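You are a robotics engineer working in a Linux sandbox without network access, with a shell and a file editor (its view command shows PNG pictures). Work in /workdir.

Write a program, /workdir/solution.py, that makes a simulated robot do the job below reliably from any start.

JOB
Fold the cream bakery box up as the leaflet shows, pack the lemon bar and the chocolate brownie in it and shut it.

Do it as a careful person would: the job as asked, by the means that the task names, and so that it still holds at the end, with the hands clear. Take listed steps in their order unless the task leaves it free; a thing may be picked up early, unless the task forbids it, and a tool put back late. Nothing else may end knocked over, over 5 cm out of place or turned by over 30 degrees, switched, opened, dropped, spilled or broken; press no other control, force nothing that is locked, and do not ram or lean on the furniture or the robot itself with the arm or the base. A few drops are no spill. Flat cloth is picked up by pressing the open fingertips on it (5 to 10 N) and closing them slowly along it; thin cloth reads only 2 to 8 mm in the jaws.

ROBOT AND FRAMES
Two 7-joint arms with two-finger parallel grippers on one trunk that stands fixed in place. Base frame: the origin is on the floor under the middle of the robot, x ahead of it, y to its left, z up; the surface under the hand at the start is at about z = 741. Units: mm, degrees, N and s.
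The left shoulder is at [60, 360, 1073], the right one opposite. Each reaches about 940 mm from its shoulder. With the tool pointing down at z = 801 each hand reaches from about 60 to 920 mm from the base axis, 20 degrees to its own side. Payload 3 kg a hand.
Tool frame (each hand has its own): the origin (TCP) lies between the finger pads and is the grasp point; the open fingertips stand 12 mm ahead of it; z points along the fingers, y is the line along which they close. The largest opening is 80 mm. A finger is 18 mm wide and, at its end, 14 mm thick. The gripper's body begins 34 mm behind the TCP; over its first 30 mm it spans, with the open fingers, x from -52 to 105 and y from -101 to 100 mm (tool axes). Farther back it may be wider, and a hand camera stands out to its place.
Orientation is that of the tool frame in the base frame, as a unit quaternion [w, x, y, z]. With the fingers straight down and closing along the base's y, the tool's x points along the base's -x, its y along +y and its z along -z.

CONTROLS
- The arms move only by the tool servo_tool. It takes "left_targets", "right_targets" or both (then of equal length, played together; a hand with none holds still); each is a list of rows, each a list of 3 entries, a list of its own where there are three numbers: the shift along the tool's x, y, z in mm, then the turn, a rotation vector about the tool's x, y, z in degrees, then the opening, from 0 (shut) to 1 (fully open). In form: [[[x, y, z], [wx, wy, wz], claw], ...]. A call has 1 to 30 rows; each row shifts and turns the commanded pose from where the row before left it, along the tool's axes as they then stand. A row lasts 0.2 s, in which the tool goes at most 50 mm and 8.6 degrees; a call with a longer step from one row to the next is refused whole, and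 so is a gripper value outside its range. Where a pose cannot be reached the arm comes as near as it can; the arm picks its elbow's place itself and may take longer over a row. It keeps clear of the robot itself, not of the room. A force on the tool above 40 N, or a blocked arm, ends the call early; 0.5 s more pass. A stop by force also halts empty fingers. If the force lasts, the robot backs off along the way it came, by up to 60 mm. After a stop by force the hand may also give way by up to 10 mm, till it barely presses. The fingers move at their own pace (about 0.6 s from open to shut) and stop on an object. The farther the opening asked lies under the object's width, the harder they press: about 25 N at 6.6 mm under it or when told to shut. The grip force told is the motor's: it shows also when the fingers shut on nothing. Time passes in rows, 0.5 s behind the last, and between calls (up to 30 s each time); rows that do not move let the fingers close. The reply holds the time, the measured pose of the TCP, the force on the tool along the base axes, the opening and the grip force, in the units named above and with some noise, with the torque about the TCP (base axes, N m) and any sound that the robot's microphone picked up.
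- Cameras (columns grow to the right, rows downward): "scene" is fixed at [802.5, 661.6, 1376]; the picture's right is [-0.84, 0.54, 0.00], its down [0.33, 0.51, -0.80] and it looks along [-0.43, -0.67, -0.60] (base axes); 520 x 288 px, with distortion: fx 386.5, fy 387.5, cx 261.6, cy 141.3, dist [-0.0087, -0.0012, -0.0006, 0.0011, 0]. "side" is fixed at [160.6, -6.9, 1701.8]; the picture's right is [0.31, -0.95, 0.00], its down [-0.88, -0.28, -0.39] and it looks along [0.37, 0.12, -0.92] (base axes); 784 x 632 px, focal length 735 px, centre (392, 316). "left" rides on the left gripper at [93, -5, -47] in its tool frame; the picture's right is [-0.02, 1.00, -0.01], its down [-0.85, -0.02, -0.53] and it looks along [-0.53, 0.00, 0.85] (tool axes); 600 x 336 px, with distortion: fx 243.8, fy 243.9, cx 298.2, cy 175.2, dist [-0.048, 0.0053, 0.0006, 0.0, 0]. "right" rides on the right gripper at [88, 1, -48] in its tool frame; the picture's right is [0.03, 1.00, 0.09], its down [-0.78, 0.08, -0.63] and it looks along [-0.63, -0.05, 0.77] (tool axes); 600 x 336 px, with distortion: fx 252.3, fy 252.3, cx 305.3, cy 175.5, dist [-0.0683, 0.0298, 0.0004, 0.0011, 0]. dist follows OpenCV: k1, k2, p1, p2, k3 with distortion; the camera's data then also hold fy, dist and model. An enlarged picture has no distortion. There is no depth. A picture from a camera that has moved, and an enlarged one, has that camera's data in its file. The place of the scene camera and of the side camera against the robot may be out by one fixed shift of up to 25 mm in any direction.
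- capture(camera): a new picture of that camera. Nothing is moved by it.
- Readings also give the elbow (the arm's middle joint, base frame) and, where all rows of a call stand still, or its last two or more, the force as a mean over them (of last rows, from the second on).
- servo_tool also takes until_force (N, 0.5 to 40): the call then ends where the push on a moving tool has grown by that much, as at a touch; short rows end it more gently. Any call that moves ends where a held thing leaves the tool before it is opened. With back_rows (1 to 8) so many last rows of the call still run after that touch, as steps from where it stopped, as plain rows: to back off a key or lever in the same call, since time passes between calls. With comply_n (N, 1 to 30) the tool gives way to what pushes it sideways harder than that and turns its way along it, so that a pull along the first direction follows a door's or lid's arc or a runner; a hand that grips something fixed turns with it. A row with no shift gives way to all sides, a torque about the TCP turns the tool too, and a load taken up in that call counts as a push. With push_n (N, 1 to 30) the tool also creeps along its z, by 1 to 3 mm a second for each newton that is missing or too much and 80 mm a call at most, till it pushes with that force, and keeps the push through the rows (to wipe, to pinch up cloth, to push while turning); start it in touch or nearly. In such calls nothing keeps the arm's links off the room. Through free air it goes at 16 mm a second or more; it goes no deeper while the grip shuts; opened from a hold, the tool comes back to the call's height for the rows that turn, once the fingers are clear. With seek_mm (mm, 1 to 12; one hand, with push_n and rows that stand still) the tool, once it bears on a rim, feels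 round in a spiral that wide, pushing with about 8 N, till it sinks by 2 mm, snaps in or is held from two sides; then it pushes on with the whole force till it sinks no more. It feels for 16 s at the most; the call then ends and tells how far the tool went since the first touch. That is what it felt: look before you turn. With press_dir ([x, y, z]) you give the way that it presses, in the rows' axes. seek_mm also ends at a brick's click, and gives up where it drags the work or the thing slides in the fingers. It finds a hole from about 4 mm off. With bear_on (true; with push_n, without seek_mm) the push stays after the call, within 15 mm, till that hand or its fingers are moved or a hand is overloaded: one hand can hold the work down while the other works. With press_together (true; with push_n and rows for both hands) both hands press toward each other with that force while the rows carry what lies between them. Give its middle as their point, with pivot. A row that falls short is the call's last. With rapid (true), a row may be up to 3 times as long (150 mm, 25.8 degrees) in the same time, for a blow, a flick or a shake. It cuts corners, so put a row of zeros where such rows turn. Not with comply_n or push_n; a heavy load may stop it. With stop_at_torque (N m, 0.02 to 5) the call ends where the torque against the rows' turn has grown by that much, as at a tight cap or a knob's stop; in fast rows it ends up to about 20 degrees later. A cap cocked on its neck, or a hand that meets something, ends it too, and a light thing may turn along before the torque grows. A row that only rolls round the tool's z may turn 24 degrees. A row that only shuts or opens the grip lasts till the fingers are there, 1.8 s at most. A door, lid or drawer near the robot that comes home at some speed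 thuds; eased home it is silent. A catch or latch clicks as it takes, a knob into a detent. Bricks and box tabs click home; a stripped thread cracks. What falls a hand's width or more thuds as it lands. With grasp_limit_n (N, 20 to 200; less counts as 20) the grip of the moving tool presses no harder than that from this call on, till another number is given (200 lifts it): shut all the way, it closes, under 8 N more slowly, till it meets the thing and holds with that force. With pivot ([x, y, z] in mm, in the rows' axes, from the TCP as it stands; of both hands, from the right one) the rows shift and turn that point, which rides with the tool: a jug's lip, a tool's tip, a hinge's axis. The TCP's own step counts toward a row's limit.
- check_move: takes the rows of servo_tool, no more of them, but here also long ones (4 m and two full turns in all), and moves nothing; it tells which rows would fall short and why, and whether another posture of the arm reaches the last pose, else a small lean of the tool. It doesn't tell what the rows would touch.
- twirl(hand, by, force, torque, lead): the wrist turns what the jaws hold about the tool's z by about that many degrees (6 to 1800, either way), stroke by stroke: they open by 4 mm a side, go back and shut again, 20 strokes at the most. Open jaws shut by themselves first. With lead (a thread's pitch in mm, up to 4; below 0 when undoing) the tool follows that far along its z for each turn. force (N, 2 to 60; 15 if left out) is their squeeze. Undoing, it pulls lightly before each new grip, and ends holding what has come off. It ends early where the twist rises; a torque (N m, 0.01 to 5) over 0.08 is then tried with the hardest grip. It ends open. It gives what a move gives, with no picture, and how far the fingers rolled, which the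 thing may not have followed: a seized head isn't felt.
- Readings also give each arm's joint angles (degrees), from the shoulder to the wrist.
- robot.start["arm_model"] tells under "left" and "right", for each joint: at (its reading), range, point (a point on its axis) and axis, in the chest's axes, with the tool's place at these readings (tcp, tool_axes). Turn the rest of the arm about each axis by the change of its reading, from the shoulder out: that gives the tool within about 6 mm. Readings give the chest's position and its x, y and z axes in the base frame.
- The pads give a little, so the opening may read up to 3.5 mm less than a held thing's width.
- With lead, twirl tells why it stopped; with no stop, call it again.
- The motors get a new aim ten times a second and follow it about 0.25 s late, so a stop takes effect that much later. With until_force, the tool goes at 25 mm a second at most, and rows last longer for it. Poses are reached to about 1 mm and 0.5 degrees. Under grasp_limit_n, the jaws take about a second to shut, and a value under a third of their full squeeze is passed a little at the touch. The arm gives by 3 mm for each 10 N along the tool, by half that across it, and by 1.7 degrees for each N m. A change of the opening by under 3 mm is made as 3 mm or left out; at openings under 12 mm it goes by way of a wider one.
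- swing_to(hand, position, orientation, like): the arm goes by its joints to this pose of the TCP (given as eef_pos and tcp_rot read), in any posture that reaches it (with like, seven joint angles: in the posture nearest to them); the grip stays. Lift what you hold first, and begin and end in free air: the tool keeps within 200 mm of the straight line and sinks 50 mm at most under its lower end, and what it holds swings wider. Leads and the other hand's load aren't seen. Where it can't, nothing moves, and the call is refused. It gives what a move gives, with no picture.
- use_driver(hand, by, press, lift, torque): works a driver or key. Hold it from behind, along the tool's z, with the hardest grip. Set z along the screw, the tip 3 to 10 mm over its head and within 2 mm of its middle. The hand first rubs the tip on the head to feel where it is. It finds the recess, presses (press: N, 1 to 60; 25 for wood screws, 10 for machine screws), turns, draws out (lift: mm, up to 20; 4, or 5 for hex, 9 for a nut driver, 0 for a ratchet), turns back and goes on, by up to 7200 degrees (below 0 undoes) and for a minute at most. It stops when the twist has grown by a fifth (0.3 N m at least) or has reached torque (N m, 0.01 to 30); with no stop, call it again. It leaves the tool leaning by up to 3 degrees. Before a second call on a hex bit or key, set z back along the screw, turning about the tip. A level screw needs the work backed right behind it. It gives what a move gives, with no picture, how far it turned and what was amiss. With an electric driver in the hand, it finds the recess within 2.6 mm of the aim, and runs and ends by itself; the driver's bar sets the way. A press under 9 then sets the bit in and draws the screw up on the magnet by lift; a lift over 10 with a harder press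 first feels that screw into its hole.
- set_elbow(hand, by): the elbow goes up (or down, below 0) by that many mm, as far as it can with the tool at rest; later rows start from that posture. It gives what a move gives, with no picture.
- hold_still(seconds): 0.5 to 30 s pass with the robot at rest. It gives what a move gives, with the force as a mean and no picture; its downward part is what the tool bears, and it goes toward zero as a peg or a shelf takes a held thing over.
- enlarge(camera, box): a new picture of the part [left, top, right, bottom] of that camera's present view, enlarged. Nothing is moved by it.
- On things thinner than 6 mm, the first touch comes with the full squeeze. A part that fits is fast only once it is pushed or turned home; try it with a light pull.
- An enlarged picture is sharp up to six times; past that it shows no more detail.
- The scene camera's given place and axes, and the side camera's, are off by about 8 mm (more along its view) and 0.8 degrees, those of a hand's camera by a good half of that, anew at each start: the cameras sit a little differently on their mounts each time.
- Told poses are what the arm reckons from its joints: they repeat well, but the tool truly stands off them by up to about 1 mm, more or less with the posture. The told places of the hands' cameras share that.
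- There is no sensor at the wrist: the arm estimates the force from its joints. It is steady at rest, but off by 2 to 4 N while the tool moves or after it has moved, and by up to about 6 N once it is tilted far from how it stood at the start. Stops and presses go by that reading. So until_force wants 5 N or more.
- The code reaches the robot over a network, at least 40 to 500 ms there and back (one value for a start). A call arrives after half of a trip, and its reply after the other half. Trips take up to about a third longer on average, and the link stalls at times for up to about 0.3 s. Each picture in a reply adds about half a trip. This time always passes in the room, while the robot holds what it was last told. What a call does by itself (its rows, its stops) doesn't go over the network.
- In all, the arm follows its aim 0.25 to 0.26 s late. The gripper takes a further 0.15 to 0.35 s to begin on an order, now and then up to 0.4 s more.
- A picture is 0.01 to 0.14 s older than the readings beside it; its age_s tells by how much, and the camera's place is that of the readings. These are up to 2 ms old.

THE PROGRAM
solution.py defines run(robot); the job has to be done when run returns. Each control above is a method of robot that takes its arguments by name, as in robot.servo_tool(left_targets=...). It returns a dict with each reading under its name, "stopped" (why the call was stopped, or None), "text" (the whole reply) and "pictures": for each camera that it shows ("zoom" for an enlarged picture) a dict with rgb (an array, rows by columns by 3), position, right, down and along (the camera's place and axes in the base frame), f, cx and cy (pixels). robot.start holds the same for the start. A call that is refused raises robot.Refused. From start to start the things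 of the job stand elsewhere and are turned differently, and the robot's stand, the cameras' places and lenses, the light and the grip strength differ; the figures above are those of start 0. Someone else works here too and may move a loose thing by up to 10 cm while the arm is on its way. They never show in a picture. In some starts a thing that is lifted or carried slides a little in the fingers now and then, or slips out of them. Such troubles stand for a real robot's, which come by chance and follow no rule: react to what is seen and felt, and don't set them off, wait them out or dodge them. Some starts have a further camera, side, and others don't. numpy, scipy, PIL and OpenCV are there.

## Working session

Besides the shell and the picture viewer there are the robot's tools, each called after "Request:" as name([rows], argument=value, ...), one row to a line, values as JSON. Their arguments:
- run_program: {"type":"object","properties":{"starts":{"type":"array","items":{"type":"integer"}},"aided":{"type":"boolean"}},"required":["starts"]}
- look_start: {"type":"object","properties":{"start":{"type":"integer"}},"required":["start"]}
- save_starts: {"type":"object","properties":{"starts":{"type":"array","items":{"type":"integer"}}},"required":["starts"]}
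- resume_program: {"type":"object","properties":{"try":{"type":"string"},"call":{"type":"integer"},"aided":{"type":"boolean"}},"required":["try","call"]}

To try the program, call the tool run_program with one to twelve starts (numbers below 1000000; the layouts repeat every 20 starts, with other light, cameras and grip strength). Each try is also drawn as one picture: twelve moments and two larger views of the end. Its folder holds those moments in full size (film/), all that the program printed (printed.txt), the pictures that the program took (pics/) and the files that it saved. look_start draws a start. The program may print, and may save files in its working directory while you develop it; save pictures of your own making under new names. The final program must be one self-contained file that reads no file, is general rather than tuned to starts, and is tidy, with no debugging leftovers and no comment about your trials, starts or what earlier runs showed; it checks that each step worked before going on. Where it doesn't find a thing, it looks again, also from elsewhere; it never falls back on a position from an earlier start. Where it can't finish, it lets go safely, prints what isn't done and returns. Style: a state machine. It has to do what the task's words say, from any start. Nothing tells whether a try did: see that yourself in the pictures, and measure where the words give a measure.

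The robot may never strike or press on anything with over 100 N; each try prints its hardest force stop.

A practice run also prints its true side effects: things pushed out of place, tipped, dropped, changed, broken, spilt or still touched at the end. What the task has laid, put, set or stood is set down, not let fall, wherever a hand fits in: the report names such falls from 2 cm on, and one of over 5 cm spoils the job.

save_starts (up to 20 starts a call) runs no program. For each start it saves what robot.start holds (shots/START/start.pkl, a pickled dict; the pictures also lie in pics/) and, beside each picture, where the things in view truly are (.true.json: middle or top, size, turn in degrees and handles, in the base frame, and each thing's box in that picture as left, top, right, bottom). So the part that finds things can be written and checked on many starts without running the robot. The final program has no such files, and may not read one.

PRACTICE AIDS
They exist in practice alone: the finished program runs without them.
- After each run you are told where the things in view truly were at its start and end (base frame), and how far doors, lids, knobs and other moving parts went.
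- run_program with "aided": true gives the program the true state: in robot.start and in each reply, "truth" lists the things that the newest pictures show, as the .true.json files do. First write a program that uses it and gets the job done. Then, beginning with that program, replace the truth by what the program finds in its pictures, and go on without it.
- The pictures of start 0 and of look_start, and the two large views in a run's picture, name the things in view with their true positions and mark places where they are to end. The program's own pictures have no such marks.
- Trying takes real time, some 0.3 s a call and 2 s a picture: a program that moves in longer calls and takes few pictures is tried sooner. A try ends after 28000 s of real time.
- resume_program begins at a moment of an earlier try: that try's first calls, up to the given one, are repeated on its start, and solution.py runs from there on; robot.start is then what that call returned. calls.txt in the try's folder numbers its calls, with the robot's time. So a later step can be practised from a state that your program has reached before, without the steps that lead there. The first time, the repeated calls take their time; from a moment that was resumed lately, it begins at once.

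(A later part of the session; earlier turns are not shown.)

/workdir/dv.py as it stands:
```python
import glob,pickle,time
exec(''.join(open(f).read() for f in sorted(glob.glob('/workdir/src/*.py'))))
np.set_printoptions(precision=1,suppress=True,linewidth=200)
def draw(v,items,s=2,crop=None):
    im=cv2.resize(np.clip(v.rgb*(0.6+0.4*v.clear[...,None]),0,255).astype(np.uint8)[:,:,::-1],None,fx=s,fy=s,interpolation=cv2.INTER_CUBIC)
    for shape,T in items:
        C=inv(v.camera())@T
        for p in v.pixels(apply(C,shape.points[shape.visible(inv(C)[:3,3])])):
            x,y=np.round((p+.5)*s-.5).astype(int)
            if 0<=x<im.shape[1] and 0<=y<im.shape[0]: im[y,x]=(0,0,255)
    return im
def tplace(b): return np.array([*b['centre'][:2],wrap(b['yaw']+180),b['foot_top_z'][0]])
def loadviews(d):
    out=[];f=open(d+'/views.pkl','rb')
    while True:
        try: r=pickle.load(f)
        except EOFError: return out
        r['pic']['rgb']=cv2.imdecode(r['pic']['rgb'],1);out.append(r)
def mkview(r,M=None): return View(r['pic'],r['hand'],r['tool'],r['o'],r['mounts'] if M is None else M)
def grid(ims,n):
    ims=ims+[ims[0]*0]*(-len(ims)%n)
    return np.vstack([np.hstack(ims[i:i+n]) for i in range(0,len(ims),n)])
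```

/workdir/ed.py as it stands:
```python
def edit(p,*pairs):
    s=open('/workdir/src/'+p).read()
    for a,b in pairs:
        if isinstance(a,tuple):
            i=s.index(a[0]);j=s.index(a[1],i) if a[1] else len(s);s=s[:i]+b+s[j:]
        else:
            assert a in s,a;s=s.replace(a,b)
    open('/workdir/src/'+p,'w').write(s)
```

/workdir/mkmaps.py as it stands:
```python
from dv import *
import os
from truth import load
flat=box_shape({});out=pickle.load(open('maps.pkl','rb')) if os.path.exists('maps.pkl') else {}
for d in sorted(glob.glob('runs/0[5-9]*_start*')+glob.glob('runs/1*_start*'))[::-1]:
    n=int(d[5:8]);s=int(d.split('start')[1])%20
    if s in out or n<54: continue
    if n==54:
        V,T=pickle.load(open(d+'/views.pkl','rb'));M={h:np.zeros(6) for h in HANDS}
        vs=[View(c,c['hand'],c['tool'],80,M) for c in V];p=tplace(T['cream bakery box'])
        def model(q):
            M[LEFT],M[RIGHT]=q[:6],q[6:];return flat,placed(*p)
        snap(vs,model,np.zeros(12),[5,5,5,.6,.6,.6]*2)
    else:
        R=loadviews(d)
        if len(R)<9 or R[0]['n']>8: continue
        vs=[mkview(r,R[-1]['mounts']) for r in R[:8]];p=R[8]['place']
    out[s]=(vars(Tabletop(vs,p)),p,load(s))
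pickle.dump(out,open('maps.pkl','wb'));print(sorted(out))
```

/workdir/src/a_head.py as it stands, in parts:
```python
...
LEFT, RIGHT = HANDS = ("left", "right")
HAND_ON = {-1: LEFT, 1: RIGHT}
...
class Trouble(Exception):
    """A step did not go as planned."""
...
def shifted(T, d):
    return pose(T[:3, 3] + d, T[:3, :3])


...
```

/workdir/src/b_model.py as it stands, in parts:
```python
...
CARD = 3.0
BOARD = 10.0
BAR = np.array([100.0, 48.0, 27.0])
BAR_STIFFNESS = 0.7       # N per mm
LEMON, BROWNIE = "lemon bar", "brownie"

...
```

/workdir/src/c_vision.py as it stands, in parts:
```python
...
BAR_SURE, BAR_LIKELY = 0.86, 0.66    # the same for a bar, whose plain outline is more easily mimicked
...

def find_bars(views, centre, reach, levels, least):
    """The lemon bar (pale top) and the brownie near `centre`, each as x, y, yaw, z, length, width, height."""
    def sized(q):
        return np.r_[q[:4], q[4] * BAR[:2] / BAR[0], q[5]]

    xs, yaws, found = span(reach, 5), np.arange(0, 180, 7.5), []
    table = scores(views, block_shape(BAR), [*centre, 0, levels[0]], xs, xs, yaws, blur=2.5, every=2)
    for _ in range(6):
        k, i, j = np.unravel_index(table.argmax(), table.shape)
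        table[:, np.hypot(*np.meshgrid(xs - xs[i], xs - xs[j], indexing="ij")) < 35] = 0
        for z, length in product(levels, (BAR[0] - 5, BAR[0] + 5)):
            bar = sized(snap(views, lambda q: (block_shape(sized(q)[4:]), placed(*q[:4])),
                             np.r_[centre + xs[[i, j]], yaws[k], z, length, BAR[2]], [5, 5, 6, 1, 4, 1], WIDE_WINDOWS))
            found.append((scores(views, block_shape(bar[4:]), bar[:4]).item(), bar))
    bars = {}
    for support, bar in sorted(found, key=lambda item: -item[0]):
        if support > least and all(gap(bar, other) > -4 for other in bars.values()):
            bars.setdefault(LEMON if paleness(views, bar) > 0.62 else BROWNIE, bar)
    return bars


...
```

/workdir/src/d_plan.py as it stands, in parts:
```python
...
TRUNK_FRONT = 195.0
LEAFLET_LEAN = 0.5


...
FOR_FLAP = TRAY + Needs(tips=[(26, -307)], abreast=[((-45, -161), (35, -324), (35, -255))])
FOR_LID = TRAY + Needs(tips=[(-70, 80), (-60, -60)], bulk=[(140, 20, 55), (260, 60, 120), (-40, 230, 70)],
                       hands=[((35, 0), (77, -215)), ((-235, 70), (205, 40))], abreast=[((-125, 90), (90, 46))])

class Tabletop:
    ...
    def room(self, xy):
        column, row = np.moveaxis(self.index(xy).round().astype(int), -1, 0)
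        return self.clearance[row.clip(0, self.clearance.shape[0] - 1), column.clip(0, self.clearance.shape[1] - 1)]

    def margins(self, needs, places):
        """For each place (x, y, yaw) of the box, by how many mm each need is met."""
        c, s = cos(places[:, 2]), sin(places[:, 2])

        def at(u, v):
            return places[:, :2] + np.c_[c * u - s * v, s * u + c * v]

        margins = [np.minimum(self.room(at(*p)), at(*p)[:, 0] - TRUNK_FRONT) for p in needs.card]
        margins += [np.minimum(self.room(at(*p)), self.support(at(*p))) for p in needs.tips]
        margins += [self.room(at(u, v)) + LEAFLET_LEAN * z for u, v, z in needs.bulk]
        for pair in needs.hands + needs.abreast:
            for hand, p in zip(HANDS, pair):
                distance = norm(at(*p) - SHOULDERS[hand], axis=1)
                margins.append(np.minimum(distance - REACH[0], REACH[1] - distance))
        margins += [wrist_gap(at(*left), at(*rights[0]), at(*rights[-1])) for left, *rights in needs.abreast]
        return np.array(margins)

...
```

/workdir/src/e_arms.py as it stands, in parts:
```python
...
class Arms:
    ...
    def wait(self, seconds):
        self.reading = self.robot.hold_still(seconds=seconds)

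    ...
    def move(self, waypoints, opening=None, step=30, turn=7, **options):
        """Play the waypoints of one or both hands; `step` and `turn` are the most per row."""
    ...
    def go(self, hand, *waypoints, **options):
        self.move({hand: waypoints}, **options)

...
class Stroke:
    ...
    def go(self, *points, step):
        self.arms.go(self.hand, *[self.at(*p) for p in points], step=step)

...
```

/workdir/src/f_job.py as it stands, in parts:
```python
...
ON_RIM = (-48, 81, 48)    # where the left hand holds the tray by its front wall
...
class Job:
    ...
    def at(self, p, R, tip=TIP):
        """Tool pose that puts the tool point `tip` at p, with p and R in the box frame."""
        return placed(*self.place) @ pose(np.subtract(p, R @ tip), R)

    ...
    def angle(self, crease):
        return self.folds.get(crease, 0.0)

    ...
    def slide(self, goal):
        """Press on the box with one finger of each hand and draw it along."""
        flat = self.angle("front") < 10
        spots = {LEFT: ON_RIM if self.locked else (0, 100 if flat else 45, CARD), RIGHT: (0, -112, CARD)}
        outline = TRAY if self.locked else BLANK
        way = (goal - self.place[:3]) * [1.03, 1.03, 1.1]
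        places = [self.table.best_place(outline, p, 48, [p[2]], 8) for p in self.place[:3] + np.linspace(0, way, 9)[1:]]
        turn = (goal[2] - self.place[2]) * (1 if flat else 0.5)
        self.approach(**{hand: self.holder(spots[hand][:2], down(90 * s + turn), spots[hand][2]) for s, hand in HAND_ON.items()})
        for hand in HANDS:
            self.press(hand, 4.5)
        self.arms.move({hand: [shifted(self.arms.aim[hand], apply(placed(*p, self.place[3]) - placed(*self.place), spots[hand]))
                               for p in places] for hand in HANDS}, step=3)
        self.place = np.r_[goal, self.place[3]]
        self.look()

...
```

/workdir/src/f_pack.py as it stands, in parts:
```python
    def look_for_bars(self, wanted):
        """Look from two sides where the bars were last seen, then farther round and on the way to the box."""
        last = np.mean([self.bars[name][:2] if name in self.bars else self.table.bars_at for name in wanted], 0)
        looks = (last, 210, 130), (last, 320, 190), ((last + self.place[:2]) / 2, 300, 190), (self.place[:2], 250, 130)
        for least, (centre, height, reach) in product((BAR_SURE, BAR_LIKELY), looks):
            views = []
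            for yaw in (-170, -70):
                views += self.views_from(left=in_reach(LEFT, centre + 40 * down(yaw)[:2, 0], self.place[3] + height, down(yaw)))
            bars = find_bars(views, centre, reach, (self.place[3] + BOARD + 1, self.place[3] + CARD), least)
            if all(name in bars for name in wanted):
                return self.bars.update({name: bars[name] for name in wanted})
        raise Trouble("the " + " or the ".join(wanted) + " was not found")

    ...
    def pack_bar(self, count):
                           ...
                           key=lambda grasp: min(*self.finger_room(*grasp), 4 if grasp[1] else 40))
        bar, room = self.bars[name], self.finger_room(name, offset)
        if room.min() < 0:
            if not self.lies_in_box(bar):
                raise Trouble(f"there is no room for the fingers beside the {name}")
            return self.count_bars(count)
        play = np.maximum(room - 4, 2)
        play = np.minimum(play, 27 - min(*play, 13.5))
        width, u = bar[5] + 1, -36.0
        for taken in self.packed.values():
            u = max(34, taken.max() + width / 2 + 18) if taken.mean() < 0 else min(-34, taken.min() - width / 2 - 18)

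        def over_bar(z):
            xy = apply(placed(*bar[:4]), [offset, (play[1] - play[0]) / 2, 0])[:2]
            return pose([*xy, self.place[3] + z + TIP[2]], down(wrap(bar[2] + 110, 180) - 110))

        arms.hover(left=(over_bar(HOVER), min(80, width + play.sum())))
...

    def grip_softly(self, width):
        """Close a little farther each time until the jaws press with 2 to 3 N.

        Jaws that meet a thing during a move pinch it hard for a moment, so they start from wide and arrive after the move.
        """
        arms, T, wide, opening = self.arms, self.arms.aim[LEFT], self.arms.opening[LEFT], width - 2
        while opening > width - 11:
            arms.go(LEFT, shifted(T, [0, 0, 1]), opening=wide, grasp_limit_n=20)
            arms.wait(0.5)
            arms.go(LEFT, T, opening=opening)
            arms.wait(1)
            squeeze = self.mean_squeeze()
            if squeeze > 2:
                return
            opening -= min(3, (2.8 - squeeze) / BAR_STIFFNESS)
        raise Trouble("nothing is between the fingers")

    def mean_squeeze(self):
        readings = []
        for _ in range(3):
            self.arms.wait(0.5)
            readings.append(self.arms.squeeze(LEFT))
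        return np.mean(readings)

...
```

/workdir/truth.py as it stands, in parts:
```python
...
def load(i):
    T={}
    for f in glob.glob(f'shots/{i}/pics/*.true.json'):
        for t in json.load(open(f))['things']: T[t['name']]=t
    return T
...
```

```bash
cd /workdir && for d in runs/06[0-9]* runs/07[12]*; do echo $d; grep -E "lift_edge:[0-9]+<fold_front|servo fold_front:2[12] " $d/log.txt 2>/dev/null | sed -E 's/R\(.*w[0-9.]+\/80.0\/[0-9.]+//' | cut -c1-150; done 2>/dev/null | grep -B1 -A0 "servo" | grep -v "^--" | tail -90
```

```text
173 servo lift_edge:13<fold_front:17 L(-1,191,22) e(-0.5,0.1,-0.0) F(-1,-1,1) w14.0/14.0/0.1  fr=7 ri=10 in=1
177 servo fold_front:21 L(0,64,47) e(0.4,-0.0,1.9) F(-1,3,4) w34.6/35.0/2.4  s+=90 s-=90 ri=91
178 servo fold_front:22 L(0,64,26) e(0.2,0.1,2.6) F(-0,2,1) w25.9/26.0/2.9 s+=91 s-=91 e++=92 e-+=92 ri=98 in=54 box=440,-121,-28t0 !STOP stopped in r
runs/063_start51
191 servo lift_edge:3<fold_front:20 L(0,188,14) e(0.4,3.2,1.0) F(2,6,2) w13.1/14.0/0.0  
192 servo lift_edge:11<fold_front:20 L(-0,161,73) e(-0.1,2.8,-0.6) F(2,5,3) w13.1/14.0/0.0  fr=26 ri=21 in=14
193 servo lift_edge:13<fold_front:20 L(-0,190,21) e(0.2,-0.0,-0.2) F(1,0,1) w13.7/14.0/0.0  fr=9 ri=7 in=1
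194 servo fold_front:21 L(0,141,70) e(0.5,1.4,1.2) F(0,3,3) w13.3/14.0/0.0  fr=23 ri=52 in=14
195 servo fold_front:22 L(0,78,63) e(0.2,0.2,0.6) F(1,2,3) w43.0/44.0/0.1  e++=92 e-+=93 fr=91 ri=58 in=9
runs/071_start42
185 servo lift_edge:3<fold_front:20 L(-0,188,14) e(-0.2,3.9,1.1) F(-1,10,4) w11.9/14.0/0.1  
186 servo lift_edge:11<fold_front:20 L(-1,159,73) e(-0.3,-0.4,-0.4) F(1,0,0) w14.1/14.0/0.0  ri=7 in=-1
187 servo lift_edge:13<fold_front:20 L(0,191,21) e(0.4,-0.1,-0.2) F(1,2,2) w14.1/14.0/0.0  
188 servo fold_front:21 L(0,140,69) e(0.1,-0.7,0.4) F(-0,0,-1) w14.1/14.0/0.2  
189 servo fold_front:22 L(-0,78,63) e(-0.4,-0.9,0.5) F(2,3,-1) w45.1/44.0/0.0  box=487,-68,-24t0
241 servo lift_edge:3<fold_front:20 L(0,188,14) e(0.5,3.3,1.2) F(2,10,2) w12.1/14.0/0.1  
242 servo lift_edge:11<fold_front:20 L(-0,159,74) e(-0.1,0.3,-0.0) F(3,3,-2) w13.6/14.0/0.1  fr=31 ri=22 in=9 box=486,-68,-23t0
243 servo lift_edge:13<fold_front:20 L(0,190,22) e(0.6,-0.4,0.2) F(1,0,1) w14.1/14.0/0.1  fr=12 ri=10 in=1
244 servo fold_front:21 L(0,140,71) e(0.4,0.6,2.1) F(-0,5,3) w13.2/14.0/0.2  fr=32 ri=42 in=13 box=486,-68,-24t0
245 servo fold_front:22 L(0,79,62) e(0.2,0.7,0.0) F(1,4,3) w43.8/44.0/0.2  s+=84 e++=101 e-+=101 fr=91 ri=56 in=10 box=486,-68,-23t0
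runs/071_start44
183 servo lift_edge:3<fold_front:20 L(-1,189,13) e(-0.2,4.4,1.1) F(-1,7,2) w12.3/14.0/0.1  
184 servo lift_edge:11<fold_front:20 L(-1,162,75) e(-0.2,2.4,1.5) F(1,6,2) w13.0/14.0/0.0  fr=32 ri=14 in=12
185 servo lift_edge:13<fold_front:20 L(-1,191,22) e(-0.5,-0.1,0.6) F(-0,0,1) w13.9/14.0/0.1  fr=12 ri=1 in=1
186 servo fold_front:21 L(0,142,71) e(0.1,1.3,2.6) F(0,2,2) w13.2/14.0/0.2  fr=27 ri=46 in=14
187 servo fold_front:22 L(-0,80,62) e(-0.2,1.2,0.3) F(-0,4,3) w44.4/44.0/0.0  e++=97 e-+=97 fr=91 ri=57 in=10
runs/071_start48
184 servo lift_edge:3<fold_front:20 L(-1,190,13) e(-0.7,5.2,1.2) F(2,9,2) w13.0/14.0/0.0  
185 servo lift_edge:11<fold_front:20 L(-1,163,74) e(-0.8,2.9,0.5) F(-1,6,2) w13.5/14.0/0.1  fr=30 ri=14 in=13
186 servo lift_edge:13<fold_front:20 L(-1,192,21) e(-0.6,-0.4,-0.3) F(1,0,1) w14.0/14.0/0.0  fr=11 ri=1 in=1
187 servo fold_front:21 L(-0,144,71) e(-0.3,1.7,2.1) F(-2,5,3) w13.5/14.0/0.0  fr=25 ri=49 in=14
188 servo fold_front:22 L(-0,81,63) e(-0.5,0.6,0.9) F(-1,3,2) w43.9/44.0/0.1  s+=85 e++=95 e-+=97 fr=91 ri=57 in=9 box=607,-173,-35t0
runs/071_start55
185 servo lift_edge:3<fold_front:20 L(-0,189,14) e(0.0,4.2,1.0) F(3,7,4) w12.2/14.0/0.0  box=435,-109,-26t0
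186 servo lift_edge:11<fold_front:20 L(-1,161,75) e(-0.5,1.6,0.8) F(0,6,1) w12.8/14.0/0.2  fr=27 ri=21 in=14 box=434,-110,-26t0
187 servo lift_edge:13<fold_front:20 L(-0,192,23) e(-0.2,0.8,0.3) F(-0,2,-1) w14.1/14.0/0.1  fr=9 ri=7 in=1
188 servo fold_front:21 L(-0,142,71) e(-0.5,1.0,1.1) F(1,6,2) w13.4/14.0/0.0  fr=24 ri=51 in=14
189 servo fold_front:22 L(-0,80,64) e(-0.0,1.3,0.9) F(2,3,2) w44.5/44.0/0.0  e++=94 e-+=95 fr=91 ri=57 in=9
runs/072_start60
186 servo lift_edge:3<fold_front:20 L(0,188,14) e(0.6,3.1,1.3) F(1,9,2) w12.9/14.0/0.0  
187 servo lift_edge:11<fold_front:20 L(-1,160,75) e(-0.3,1.7,0.9) F(1,6,1) w13.4/14.0/0.1  fr=29 ri=17 in=14
188 servo lift_edge:13<fold_front:20 L(-0,190,22) e(-0.0,-0.1,0.3) F(1,-0,1) w14.3/14.0/0.1  fr=11 ri=4 in=1
189 servo fold_front:21 L(-0,140,70) e(-0.0,0.5,1.0) F(2,4,1) w13.7/14.0/0.0  fr=26 ri=49 in=14
190 servo fold_front:22 L(-0,79,63) e(-0.1,1.1,0.3) F(2,3,2) w43.7/44.0/0.0  e++=93 e-+=94 fr=91 ri=57 in=9
runs/072_start61
183 servo lift_edge:3<fold_front:20 L(-0,188,13) e(-0.1,3.8,1.3) F(-1,9,4) w12.2/14.0/0.0  
184 servo lift_edge:11<fold_front:20 L(-1,161,75) e(-0.4,2.0,1.8) F(-1,8,3) w12.5/14.0/0.1  fr=29 ri=17 in=14
185 servo lift_edge:13<fold_front:20 L(-0,191,21) e(-0.1,-0.3,0.1) F(1,1,1) w14.1/14.0/0.1  fr=10 ri=4 in=1
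186 servo fold_front:21 L(-0,141,69) e(-0.1,0.9,1.1) F(-1,5,2) w13.3/14.0/0.1  fr=26 ri=49 in=14
187 servo fold_front:22 L(-0,80,62) e(-0.2,1.0,0.1) F(1,6,1) w42.9/44.0/0.0  s-=84 e++=99 e-+=98 fr=91 ri=57 in=9
runs/072_start62
189 servo lift_edge:3<fold_front:20 L(-1,188,14) e(-0.3,3.9,1.3) F(-2,8,4) w13.2/14.0/0.0  
190 servo lift_edge:11<fold_front:20 L(-1,160,74) e(-0.6,0.9,0.6) F(-3,7,3) w13.6/14.0/0.1  fr=24 ri=25 in=14
191 servo lift_edge:13<fold_front:20 L(-1,191,21) e(-0.6,-0.4,0.0) F(-2,-0,1) w14.3/14.0/0.1  fr=8 ri=10 in=1
192 servo fold_front:21 L(-0,141,70) e(-0.3,0.1,0.8) F(-1,5,1) w13.9/14.0/0.1  fr=24 ri=53 in=13
193 servo fold_front:22 L(-0,80,63) e(-0.0,1.2,0.9) F(-2,1,3) w44.0/44.0/0.1  s-=85 e++=93 e-+=94 fr=91 ri=57 in=8
runs/072_start63
186 servo lift_edge:3<fold_front:20 L(-0,189,13) e(-0.1,4.1,1.2) F(-0,9,4) w12.5/14.0/0.0  
187 servo lift_edge:11<fold_front:20 L(-1,161,73) e(-0.3,1.9,0.3) F(-2,6,3) w12.7/14.0/0.1  fr=26 ri=21 in=14
188 servo lift_edge:13<fold_front:20 L(-0,191,21) e(0.3,-0.1,0.4) F(-1,-1,0) w13.5/14.0/0.0  fr=9 ri=7 in=1
189 servo fold_front:21 L(-0,142,69) e(-0.3,1.2,1.3) F(-2,4,1) w13.0/14.0/0.1  fr=24 ri=51 in=14
190 servo fold_front:22 L(-0,80,62) e(-0.4,0.7,0.4) F(-1,3,2) w42.4/44.0/0.0  e++=93 e-+=94 fr=91 ri=58 in=9
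runs/072_start64
184 servo lift_edge:3<fold_front:20 L(-1,189,13) e(-0.3,4.0,1.3) F(2,12,1) w12.9/14.0/0.0  box=611,-185,-30t0
185 servo lift_edge:11<fold_front:20 L(-1,160,74) e(-0.6,1.2,0.9) F(1,5,1) w13.3/14.0/0.0  fr=26 ri=23 in=14
186 servo lift_edge:13<fold_front:20 L(-1,191,22) e(-0.3,-0.6,0.5) F(0,-0,0) w13.9/14.0/0.0  fr=9 ri=8 in=1
187 servo fold_front:21 L(0,142,70) e(0.2,1.0,1.5) F(-0,5,1) w13.5/14.0/0.1  fr=27 ri=48 in=13 box=612,-185,-30t0
188 servo fold_front:22 L(-0,80,62) e(-0.2,1.5,0.4) F(2,4,0) w42.8/44.0/0.1  s+=85 e++=95 e-+=95 fr=91 ri=57 in=10
runs/072_start65
264 servo lift_edge:3<fold_front:20 L(-1,190,13) e(-0.2,5.7,1.2) F(1,12,2) w11.9/14.0/0.0  s+=5
265 servo lift_edge:11<fold_front:20 L(-1,164,74) e(-0.5,2.8,1.2) F(-3,7,1) w12.5/14.0/0.0  fr=31 ri=14 in=13 box=428,-194,-35t0
266 servo lift_edge:13<fold_front:20 L(-1,193,22) e(-0.5,0.5,0.6) F(1,0,0) w13.9/14.0/0.0  fr=12 ri=1 in=1
267 servo fold_front:21 L(0,144,69) e(0.3,1.8,1.2) F(-1,4,-0) w13.2/14.0/0.1  fr=25 ri=49 in=14
268 servo fold_front:22 L(-0,82,62) e(-0.1,1.5,0.8) F(1,4,0) w43.9/44.0/0.1  s-=84 e++=91 e-+=102 fr=91 ri=56 in=8
runs/072_start66
185 servo lift_edge:3<fold_front:20 L(-0,188,14) e(0.2,3.3,1.1) F(-1,7,3) w11.8/14.0/0.0  box=495,-194,-35t0
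186 servo lift_edge:11<fold_front:20 L(0,159,74) e(0.8,0.8,0.2) F(0,-1,1) w13.8/14.0/0.1  fr=3 ri=7 in=-1
187 servo lift_edge:13<fold_front:20 L(0,191,22) e(0.4,0.5,0.2) F(-1,0,2) w13.8/14.0/0.1  
188 servo fold_front:21 L(0,140,69) e(0.2,0.2,0.2) F(-2,-0,2) w13.8/14.0/0.0  fr=6 ri=21
189 servo fold_front:22 L(0,78,63) e(0.1,0.2,0.4) F(-1,1,1) w44.8/44.0/0.1  
241 servo fold_front:21 L(-0,143,70) e(-0.3,1.4,0.7) F(-1,4,4) w13.1/14.0/0.0  fr=15 ri=63 in=11
242 servo fold_front:22 L(-0,80,63) e(-0.0,0.5,0.6) F(0,2,3) w43.4/44.0/0.3  e++=88 e-+=90 fr=81 ri=70 in=8
runs/072_start67
219 servo lift_edge:3<fold_front:20 L(-0,188,14) e(-0.1,3.1,1.2) F(-0,7,3) w12.5/14.0/0.0  
220 servo lift_edge:11<fold_front:20 L(-1,158,73) e(-0.3,0.3,-0.3) F(1,-1,-1) w13.9/14.0/0.2  fr=3 ri=6 in=-1 box=419,-74,-16t0
221 servo lift_edge:13<fold_front:20 L(-1,191,22) e(-0.7,0.3,0.2) F(1,-1,1) w13.9/14.0/0.0  e--=84
222 servo fold_front:21 L(-0,139,69) e(-0.3,-0.4,0.4) F(0,-1,-1) w13.9/14.0/0.0  fr=6 ri=23
223 servo fold_front:22 L(-1,78,63) e(-0.5,0.2,0.5) F(-1,-1,0) w43.9/44.0/0.2  
275 servo fold_front:21 L(-0,141,70) e(-0.1,-0.1,1.3) F(-0,3,-0) w13.4/14.0/0.1  fr=18 ri=62 in=11 box=419,-74,-17t0
276 servo fold_front:22 L(-0,80,63) e(-0.3,0.3,0.7) F(1,-0,1) w43.4/44.0/0.1  s+=86 e++=89 e-+=90 fr=85 ri=66 in=8
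```

```bash
cd /workdir && cat > e1.py <<'EOF'
from ed import edit
edit('f_pack.py',
 (('    def grip_softly','    def mean_squeeze'),'''    def grip_softly(self, width):
        """Close by about 3 mm on the bar, which holds it with 2 N and leaves no dent.

        Jaws that meet a thing during a move pinch it hard for a moment, so they start from wide and arrive after the move.
        """
        arms, T, wide = self.arms, self.arms.aim[LEFT], self.arms.opening[LEFT]
        for squash, enough in ((3.3, 1.5), (4.4, 0.9), (6.0, 0.9)):
            arms.go(LEFT, shifted(T, [0, 0, 1]), opening=wide, grasp_limit_n=20)
            arms.wait(0.5)
            arms.go(LEFT, T, opening=width - squash)
            arms.wait(1)
            if self.mean_squeeze() > enough:
                return
        raise Trouble("nothing is between the fingers")

'''),
 ('width, u = bar[5] + 1, -36.0','width, u = bar[5] + 0.7, -36.0'),
 ('''        looks = (last, 210, 130), (last, 320, 190), ((last + self.place[:2]) / 2, 300, 190), (self.place[:2], 250, 130)
        for least, (centre, height, reach) in product((BAR_SURE, BAR_LIKELY), looks):''',
  '''        board, table = [self.place[3] + BOARD + 1], [self.place[3] + CARD]
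        looks = ((last, 210, 130, board), (last, 320, 190, board + table),
                 ((last + self.place[:2]) / 2, 300, 190, board + table), (self.place[:2], 250, 130, table))
        for least, (centre, height, reach, levels) in product((BAR_SURE, BAR_LIKELY), looks):'''),
 ('find_bars(views, centre, reach, (self.place[3] + BOARD + 1, self.place[3] + CARD), least)','find_bars(views, centre, reach, levels, least)'))
edit('b_model.py',('BAR_STIFFNESS = 0.7       # N per mm\n',''))
EOF
python3 e1.py; cat gr.py; python3 gr.py 072
```

```text
import sys,glob,re,truth,numpy as np
for a in sys.argv[1:]:
  for d in sorted(glob.glob('runs/'+a+'*')):
    n=int(d.split('start')[1]);W=truth.load(n%20)['lemon bar']['size'][1];o='';F=[];full=''
    for l in open(d+'/log.txt'):
        m=re.search(r'w([\d.]+)/([\d.]+)/([\d.]+)',l)
        if 'raise_lid:12' in l: full=re.findall(r'w([\d.]+)/([\d.]+)/([\d.]+)',l)[-1][2]
        if 'mean_squeeze' in l or 'grip_softly:10' in l: F.append(float(m[3]) if m else 0);wl=m[1] if m else '-';continue
        if F: o+=f'->{wl}@{np.mean(F):.1f}';F=[]
        if 'grip_softly:7' in l: wide=m[2]
        if 'grip_softly:9' in l: o+=f'  [{wide}>{m[2]}] {m[1]}@{m[3]}'
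        if 'pack_bar:30' in l and m: o+=' '+''.join(re.findall(r'(lem|cho)=',l))+f' up {m[3]} |'
    print(n,'W',W,'full',full,o)
60 W 46.0 full 26.2   [75.2>46.2] 47.0@0.0->-@0.2  [75.2>43.2] 45.9@6.4->43.4@1.3  [75.2>41.0] 47.6@0.0->41.4@1.4  [75.2>39.2] 47.6@0.0->38.4@2.3 lem up 0.0 |->-@0.0->-@0.0  [71.6>42.6] 42.6@0.2->-@0.1  [71.6>39.6] 42.0@5.9->40.0@1.2  [71.6>37.3] 41.7@10.9->36.7@3.9 lem up 3.9 |  [73.5>44.5] 46.2@0.2->43.7@1.3  [73.5>42.6] 45.4@6.5->42.6@1.2  [73.5>40.2] 46.2@0.0->40.3@1.7  [73.5>38.7] 42.8@6.3->37.5@4.5 cho up 4.9 |
61 W 45.0 full 21.9   [72.2>43.2] 43.3@0.9->43.3@1.1  [72.2>40.6] 41.4@2.8->41.4@2.3 lem up 2.7 |  [72.8>43.8] 38.0@8.3->43.7@2.8  [72.8>40.8] 41.8@1.9->41.8@2.0 cho up 2.3 |
62 W 46.0 full 44.2   [73.0>44.0] 58.5@0.0->44.0@1.8  [73.0>42.6] 52.8@0.0->42.2@2.7 lem up 2.4 |  [73.6>44.6] 55.0@0.0->44.9@1.0  [73.6>42.1] 54.6@0.0->42.2@2.9 cho up 2.3 |
63 W 48.0 full 36.9   [75.2>46.2] 55.4@0.1->45.2@2.0 lem up 1.9 |  [75.5>46.5] 56.9@0.0->46.3@1.1  [75.5>44.0] 54.1@0.1->44.2@4.3 cho up 2.7 |
64 W 47.0 full 36.8   [73.8>44.8] 55.0@0.7->43.6@1.8  [73.8>43.6] 49.5@0.0->43.4@2.2 lem up 2.0 |  [74.1>45.1] 55.0@0.0->45.1@0.8  [74.1>42.2] 49.4@0.2->41.9@3.5 cho up 3.2 |
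65 W 48.0 full  
66 W 46.0 full 20.5   [73.7>44.7] 43.6@2.2->43.4@1.6  [73.7>42.9] 43.3@1.4->43.3@1.7  [73.7>41.2] 42.4@2.6->42.4@2.2 cho up 2.5 |  [73.0>44.0] 44.3@1.5->44.2@1.3  [73.0>41.6] 43.1@1.6->42.4@2.5 lem up 2.2 |
67 W 50.0 full 27.9   [76.2>47.2] 48.0@2.5->47.5@1.1  [76.2>44.5] 47.5@11.5->44.6@3.3 lem up 3.1 | lem up 3.0 |  [76.8>47.8] 50.4@0.0->47.8@1.0  [76.8>45.1] 47.5@7.4->45.4@2.5 cho up 2.5 |
```

```bash
cd /workdir && python3 mkmaps.py; cat truth.py ms.py; python3 - <<'EOF'
from truth import load
for s in range(20):
    T=load(s)
    print(s,[(k[:12],[round(x) for x in v['centre'][:2]],round(v.get('yaw',0))) for k,v in T.items() if 'centre' in v and not k.startswith('cream bakery box ') and k not in('lemon bar','chocolate brownie')])
EOF
```

```text
import json,glob,numpy as np
def load(i):
    T={}
    for f in glob.glob(f'shots/{i}/pics/*.true.json'):
        for t in json.load(open(f))['things']: T[t['name']]=t
    return T
if __name__=='__main__':
  names=set()
  for i in range(20):
    T=load(i); names|=set(T)
    b=T['cream bakery box']
    print(i,b['centre'],b['size'],b['yaw'],b['foot_top_z'],'|',T['serving board']['centre'],T['serving board']['yaw'],'|',*[ (T[n]['centre'][:2],T[n]['size'],T[n]['yaw']) for n in('lemon bar','chocolate brownie')])
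  print(names)
  for i in range(20):
    T=load(i);b=T['cream bakery box'];a=np.radians(b['yaw']+180);R=np.array([[np.cos(a),np.sin(a)],[-np.sin(a),np.cos(a)]])
    f=lambda n,k:np.round(R@(np.array(T['cream bakery box '+n][k][:2])-b['centre'][:2])).astype(int)
    print(i,b['size'],f('left side','pivot'),f('left side','centre'),f('front wall','pivot'),f('front wall','centre'),f('back wall','pivot'),f('lid','pivot'),f('lid flap','pivot'),f('lid flap','centre'),f('left lid wing','pivot'),f('left lid wing','centre'),f('left front ear','pivot'),f('left front ear','centre'),f('left back ear','pivot'),f('left back ear','centre'))
from dv import *
import sys
def state(f):
    d=pickle.load(open(glob.glob('runs/'+f)[0],'rb'));tb=Tabletop.__new__(Tabletop);vars(tb).update(d['table']);return tb,d
if __name__=='__main__':
  for dd in sorted(glob.glob('runs/07[12]*')):
    for f in sorted(glob.glob(dd+'/state_*'),key=lambda s:int(s.split('_')[-2])):
        tb,d=state(f[5:])
        if d['state']=='lower the lid':
            p=d['job']['place'];print(dd[5:],p,tb.margins(Needs(bulk=FOR_LID.bulk),p[None]).T,tb.margin(FOR_LID,p).round());break
0 [('cream bakery', [488, -64], -169), ('serving boar', [514, 272], -8)]
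1 [('cream bakery', [601, -16], 162), ('serving boar', [471, 261], -97), ('bakery box l', [890, -21], -78)]
2 [('cream bakery', [545, 0], -157), ('serving boar', [595, 283], -96)]
3 [('cream bakery', [494, -135], -163), ('serving boar', [493, 158], -83), ('bakery box l', [806, -132], -93)]
4 [('cream bakery', [657, -197], -168), ('serving boar', [591, 163], -49)]
5 [('cream bakery', [442, -194], 146), ('serving boar', [501, 83], -85), ('bakery box l', [780, -269], -96)]
6 [('cream bakery', [566, -186], 170), ('serving boar', [530, 121], 114)]
7 [('cream bakery', [419, -73], 167), ('serving boar', [457, 283], 148)]
8 [('cream bakery', [671, -143], -163), ('serving boar', [587, 141], -107)]
9 [('cream bakery', [473, -159], 177), ('bakery box l', [840, -198], -80), ('serving boar', [570, 170], -148)]
10 [('cream bakery', [472, -193], -174), ('serving boar', [506, 153], -116)]
11 [('cream bakery', [431, -256], 170), ('bakery box l', [778, -271], -84), ('serving boar', [434, 47], -86)]
12 [('cream bakery', [541, -128], 159), ('serving boar', [555, 188], -151)]
13 [('cream bakery', [492, -90], 164), ('serving boar', [486, 206], 48), ('bakery box l', [787, -66], -82)]
14 [('cream bakery', [610, -189], 127), ('serving boar', [591, 113], 24)]
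15 [('cream bakery', [450, -79], 180), ('serving boar', [424, 183], -105)]
16 [('cream bakery', [583, -111], 171), ('serving boar', [493, 198], -18)]
17 [('cream bakery', [545, -101], 166), ('serving boar', [474, 186], 89), ('bakery box l', [818, -135], -86)]
18 [('cream bakery', [696, -218], 178), ('serving boar', [575, 121], 70)]
19 [('cream bakery', [440, -112], -159), ('bakery box l', [812, -7], -72), ('serving boar', [435, 199], 45)]Traceback (most recent call last):
  File "/workdir/mkmaps.py", line 15, in <module>
    R=loadviews(d)
  File "/workdir/dv.py", line 14, in loadviews
    out=[];f=open(d+'/views.pkl','rb')
             ~~~~^^^^^^^^^^^^^^^^^^^^^
FileNotFoundError: [Errno 2] No such file or directory: 'runs/074_start60/views.pkl'
```

```bash
cd /workdir && sed -i 's/if s in out or n<54: continue/if s in out or n<54 or not os.path.exists(d+"\/views.pkl"): continue/' mkmaps.py && python3 mkmaps.py; cat > e2.py <<'EOF'
from ed import edit
edit('d_plan.py',
 ('LEAFLET_LEAN = 0.5\n','LEAFLET_LEAN = 0.5        # the leaflet stands beyond the box and leans away by so much for each mm of height\nBOARD_RADIUS = 150.0\n'),
 ('bulk=[(140, 20, 55), (260, 60, 120), (-40, 230, 70)],\n','\n                       bulk=[(140, 20, 55), (232, 62, 70), (180, 65, 80), (240, 25, 120), (190, 30, 130), (-40, 230, 70)],\n'),
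 ('(-60, -60)], \n','(-60, -60)],\n'),
 ('''        margins += [self.room(at(u, v)) + LEAFLET_LEAN * z for u, v, z in needs.bulk]
''','''        for u, v, z in needs.bulk:
            foot = at(u, v) - [LEAFLET_LEAN * z, 0]
            margins.append(np.maximum(self.room(foot), BOARD_RADIUS - norm(foot - self.bars_at, axis=1)))
'''))
edit('f_job.py',
 ('''        spots = {LEFT: ON_RIM if self.locked else (0, 100 if flat else 45, CARD), RIGHT: (0, -112, CARD)}
''','''        splayed = not self.locked and max(self.angle(("side", s)) for s in HAND_ON) > 40
        spots = {LEFT: ON_RIM if self.locked else (-32 * splayed, 100 if flat else 45, CARD), RIGHT: (32 * splayed, -112, CARD)}
'''))
EOF
python3 e2.py; grep -n "slide\|TROUBLE\|== " runs/072_start65/log.txt | cut -c1-220 | head -50; grep -i "leaflet" runs/072_start60/*.txt | head -3 | cut -c1-400; ls runs/072_start60 | head -30
```

```text
[0, 1, 2, 3, 4, 5, 6, 7, 8, 11, 12, 13, 14, 15, 18, 19]
1:# == find the box (call 0, t 0)
27:# == fold the near side (call 34, t 58)
48:# == fold the far side (call 57, t 125)
69:# == fold the far front ear (call 80, t 192)
86:# == fold the far back ear (call 99, t 236)
87:100 servo approach:3<slide:8 L(-125,183,77) e(0.5,-0.2,-0.4) F(0,-0,3) w79.9/80.0/0.0 R(52,-100,77) e(-0.1,-0.4,-0.2) F(1,-0,0) w79.9/80.0/0.1 
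90:105 servo approach:8<slide:8 L(-53,88,29) e(-0.6,0.1,3.7) F(-1,2,-1) w79.9/80.0/0.0 R(61,-98,42) e(8.6,2.1,17.1) F(-0,0,-1) w79.9/80.0/0.0 s+=70 s-=88 e-+=-10 e+-=-13 box=435,-192,-37t0 !STOP stopped in row 4 (right h
91:# TROUBLE Bump('a hand met something') ['fold_ear', 'make_room', 'slide', 'approach', 'move'] [44.3, 36.9, 4.3, 113.1, 4.5, 33.2, -78.8] [14.1, 13.8, -2.5, 163.9, 11.0, -6.3, -55.4]
98:# == fold the far back ear (call 112, t 256)
99:113 servo approach:3<slide:8 L(-125,184,78) e(-0.0,-0.5,0.8) F(-1,2,-0) w79.9/80.0/0.0 R(52,-100,78) e(-0.1,0.3,0.6) F(0,1,1) w79.9/80.0/0.1 
103:119 servo approach:8<slide:8 L(-52,89,26) e(0.6,0.6,0.8) F(-0,0,1) w79.9/80.0/0.1 R(53,-100,27) e(0.5,0.2,1.3) F(2,1,0) w79.9/80.0/0.1 s+=25 s-=94 e-+=-4 e+-=-2 box=427,-185,-37t1
106:122 servo slide:11<make_room:11 L(-45,68,18) e(0.5,-0.1,3.0) F(-0,4,4) w79.9/80.0/0.0 R(74,-119,18) e(-1.2,0.8,3.4) F(-5,4,11) w79.9/80.0/0.0 s+=8 s-=88 e-+=-8 box=429,-209,-35t0
111:128 servo approach:3<slide:8 L(-122,188,78) e(0.1,-0.1,0.7) F(1,-0,-0) w79.9/80.0/0.1 R(52,-102,78) e(-0.8,0.0,0.5) F(0,1,-2) w79.9/80.0/0.1 
114:133 servo approach:8<slide:8 L(-52,89,26) e(0.4,-0.6,0.9) F(-1,2,1) w79.9/80.0/0.1 R(52,-101,26) e(-0.3,0.4,0.5) F(-1,0,2) w79.9/80.0/0.1 s+=30
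117:136 servo slide:11<make_room:11 L(-48,88,18) e(0.6,-0.2,3.2) F(1,1,4) w79.9/80.0/0.0 R(64,-103,18) e(-2.4,0.5,3.5) F(-5,-1,10) w79.9/80.0/0.2 s+=12 box=435,-216,-34t0
139:# TROUBLE Trouble('the ear does not stay in') ['fold_ear'] [50.8, 14.9, 7.1, 120.3, -2.5, 45.1, -75.5] [-3.5, -14.0, -0.6, 157.0, 0.0, 37.2, -49.2]
143:# == fold the far back ear (call 165, t 365)
144:166 servo approach:3<slide:8 L(-120,190,78) e(0.2,-0.9,1.3) F(-0,1,-1) w79.9/80.0/0.0 R(52,-103,77) e(-0.5,-0.3,-0.3) F(1,0,-1) w79.9/80.0/0.1 
147:171 servo approach:8<slide:8 L(-53,91,26) e(0.2,-0.4,1.0) F(1,1,0) w79.9/80.0/0.0 R(53,-103,25) e(0.1,0.2,0.0) F(-0,-1,1) w79.9/80.0/0.1 s+=30 e+-=-3
150:174 servo slide:11<make_room:11 L(-49,93,18) e(0.7,-1.2,3.0) F(-1,1,5) w79.9/80.0/0.1 R(59,-100,18) e(-1.5,-0.6,3.4) F(-5,-4,10) w79.9/80.0/0.8 s+=13 box=436,-215,-33t0
172:# == fold the near front ear (call 199, t 438)
173:200 servo approach:3<slide:8 L(-126,180,77) e(0.5,-0.7,0.0) F(0,1,1) w79.9/80.0/0.1 R(52,-99,77) e(-0.3,-0.1,0.1) F(0,-0,-1) w79.9/80.0/0.0 
176:205 servo approach:8<slide:8 L(-51,88,25) e(0.6,0.9,-0.1) F(2,1,0) w79.9/80.0/0.0 R(51,-99,25) e(-0.7,-0.2,-0.3) F(1,-0,0) w79.9/80.0/0.1 
179:208 servo slide:11<make_room:11 L(-60,95,18) e(1.7,0.3,3.3) F(3,-0,4) w79.9/80.0/0.1 R(63,-90,18) e(-1.9,-0.6,3.3) F(-5,-2,9) w79.9/80.0/0.1 box=439,-205,-34t0
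199:# == fold the near back ear (call 231, t 512)
218:# == lock the front wall (call 252, t 557)
236:# TROUBLE Bump('a hand met something') ['fold_front', 'go', 'move'] [44.8, 41.1, 6.1, 101.8, -1.1, 36.0, 15.5] [-28.4, 13.2, 26.4, 149.0, -17.8, 20.1, -41.7]
242:# == lock the front wall (call 277, t 627)
243:278 servo approach:3<slide:8 L(-119,137,76) e(-0.6,1.2,-1.4) F(-1,1,1) w79.5/80.0/0.0 R(52,-102,77) e(-1.0,0.3,-0.2) F(-1,1,-1) w79.9/80.0/0.0 
247:# TROUBLE Trouble('the box has been moved') ['fold_front', 'make_room', 'slide', 'approach', 'check_place'] [54.4, 32.1, 3.7, 112.4, 5.4, 37.7, -68.3] [6.4, 0.4, 1.1, 171.4, 12.7, 2.6, -63.6]
251:# == lock the front wall (call 287, t 652)
252:288 servo approach:3<slide:8 L(-118,129,77) e(0.1,-0.8,-0.4) F(0,-0,-0) w79.5/80.0/0.1 R(51,-97,77) e(-0.1,-0.1,0.0) F(1,1,-0) w79.9/80.0/0.0 
256:# TROUBLE Trouble('the box has been moved') ['fold_front', 'make_room', 'slide', 'approach', 'check_place'] [58.9, 37.3, 3.6, 103.2, 5.3, 40.7, -58.1] [16.7, -1.6, -16.0, 173.2, 27.7, 3.5, -91.2]
260:# == lock the front wall (call 297, t 676)
261:298 servo approach:3<slide:8 L(-110,136,77) e(-0.5,-0.7,0.5) F(-1,1,-0) w79.5/80.0/0.0 R(52,-99,77) e(-0.2,0.0,0.3) F(1,0,2) w79.9/80.0/0.0 
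263:# TROUBLE Trouble('a hand fell short of its aim') ['fold_front', 'make_room', 'slide', 'approach', 'hover', 'move'] [61.9, 37.1, 4.0, 103.9, 4.9, 39.6, -51.8] [-30.2, -2.6, 24.3, 173.5, 42.3, 5.2, -114.3]
267:# == lock the front wall (call 303, t 695)
268:304 servo approach:3<slide:8 L(-104,141,77) e(0.1,-0.9,0.2) F(1,1,1) w79.5/80.0/0.1 R(53,-100,77) e(0.7,0.3,0.3) F(2,1,0) w79.9/80.0/0.0 
270:# TROUBLE Trouble('a hand fell short of its aim') ['fold_front', 'make_room', 'slide', 'approach', 'hover', 'move'] [65.2, 39.6, 3.1, 99.2, 5.5, 41.1, -48.0] [-32.3, -2.6, 20.7, 173.0, 43.9, 6.3, -123.5]
calls.txt
film
film.png
log.txt
pics
printed.txt
solution.py
state_117_254.8.pkl
state_137_293.7.pkl
state_155_332.0.pkl
state_174_372.0.pkl
state_216_471.9.pkl
state_257_565.2.pkl
state_280_616.0.pkl
state_305_685.4.pkl
state_358_769.5.pkl
state_35_53.8.pkl
state_404_850.1.pkl
state_454_938.6.pkl
state_476_985.6.pkl
state_496_1034.8.pkl
state_521_1110.4.pkl
state_76_153.8.pkl
state_99_216.1.pkl
views.pkl
```

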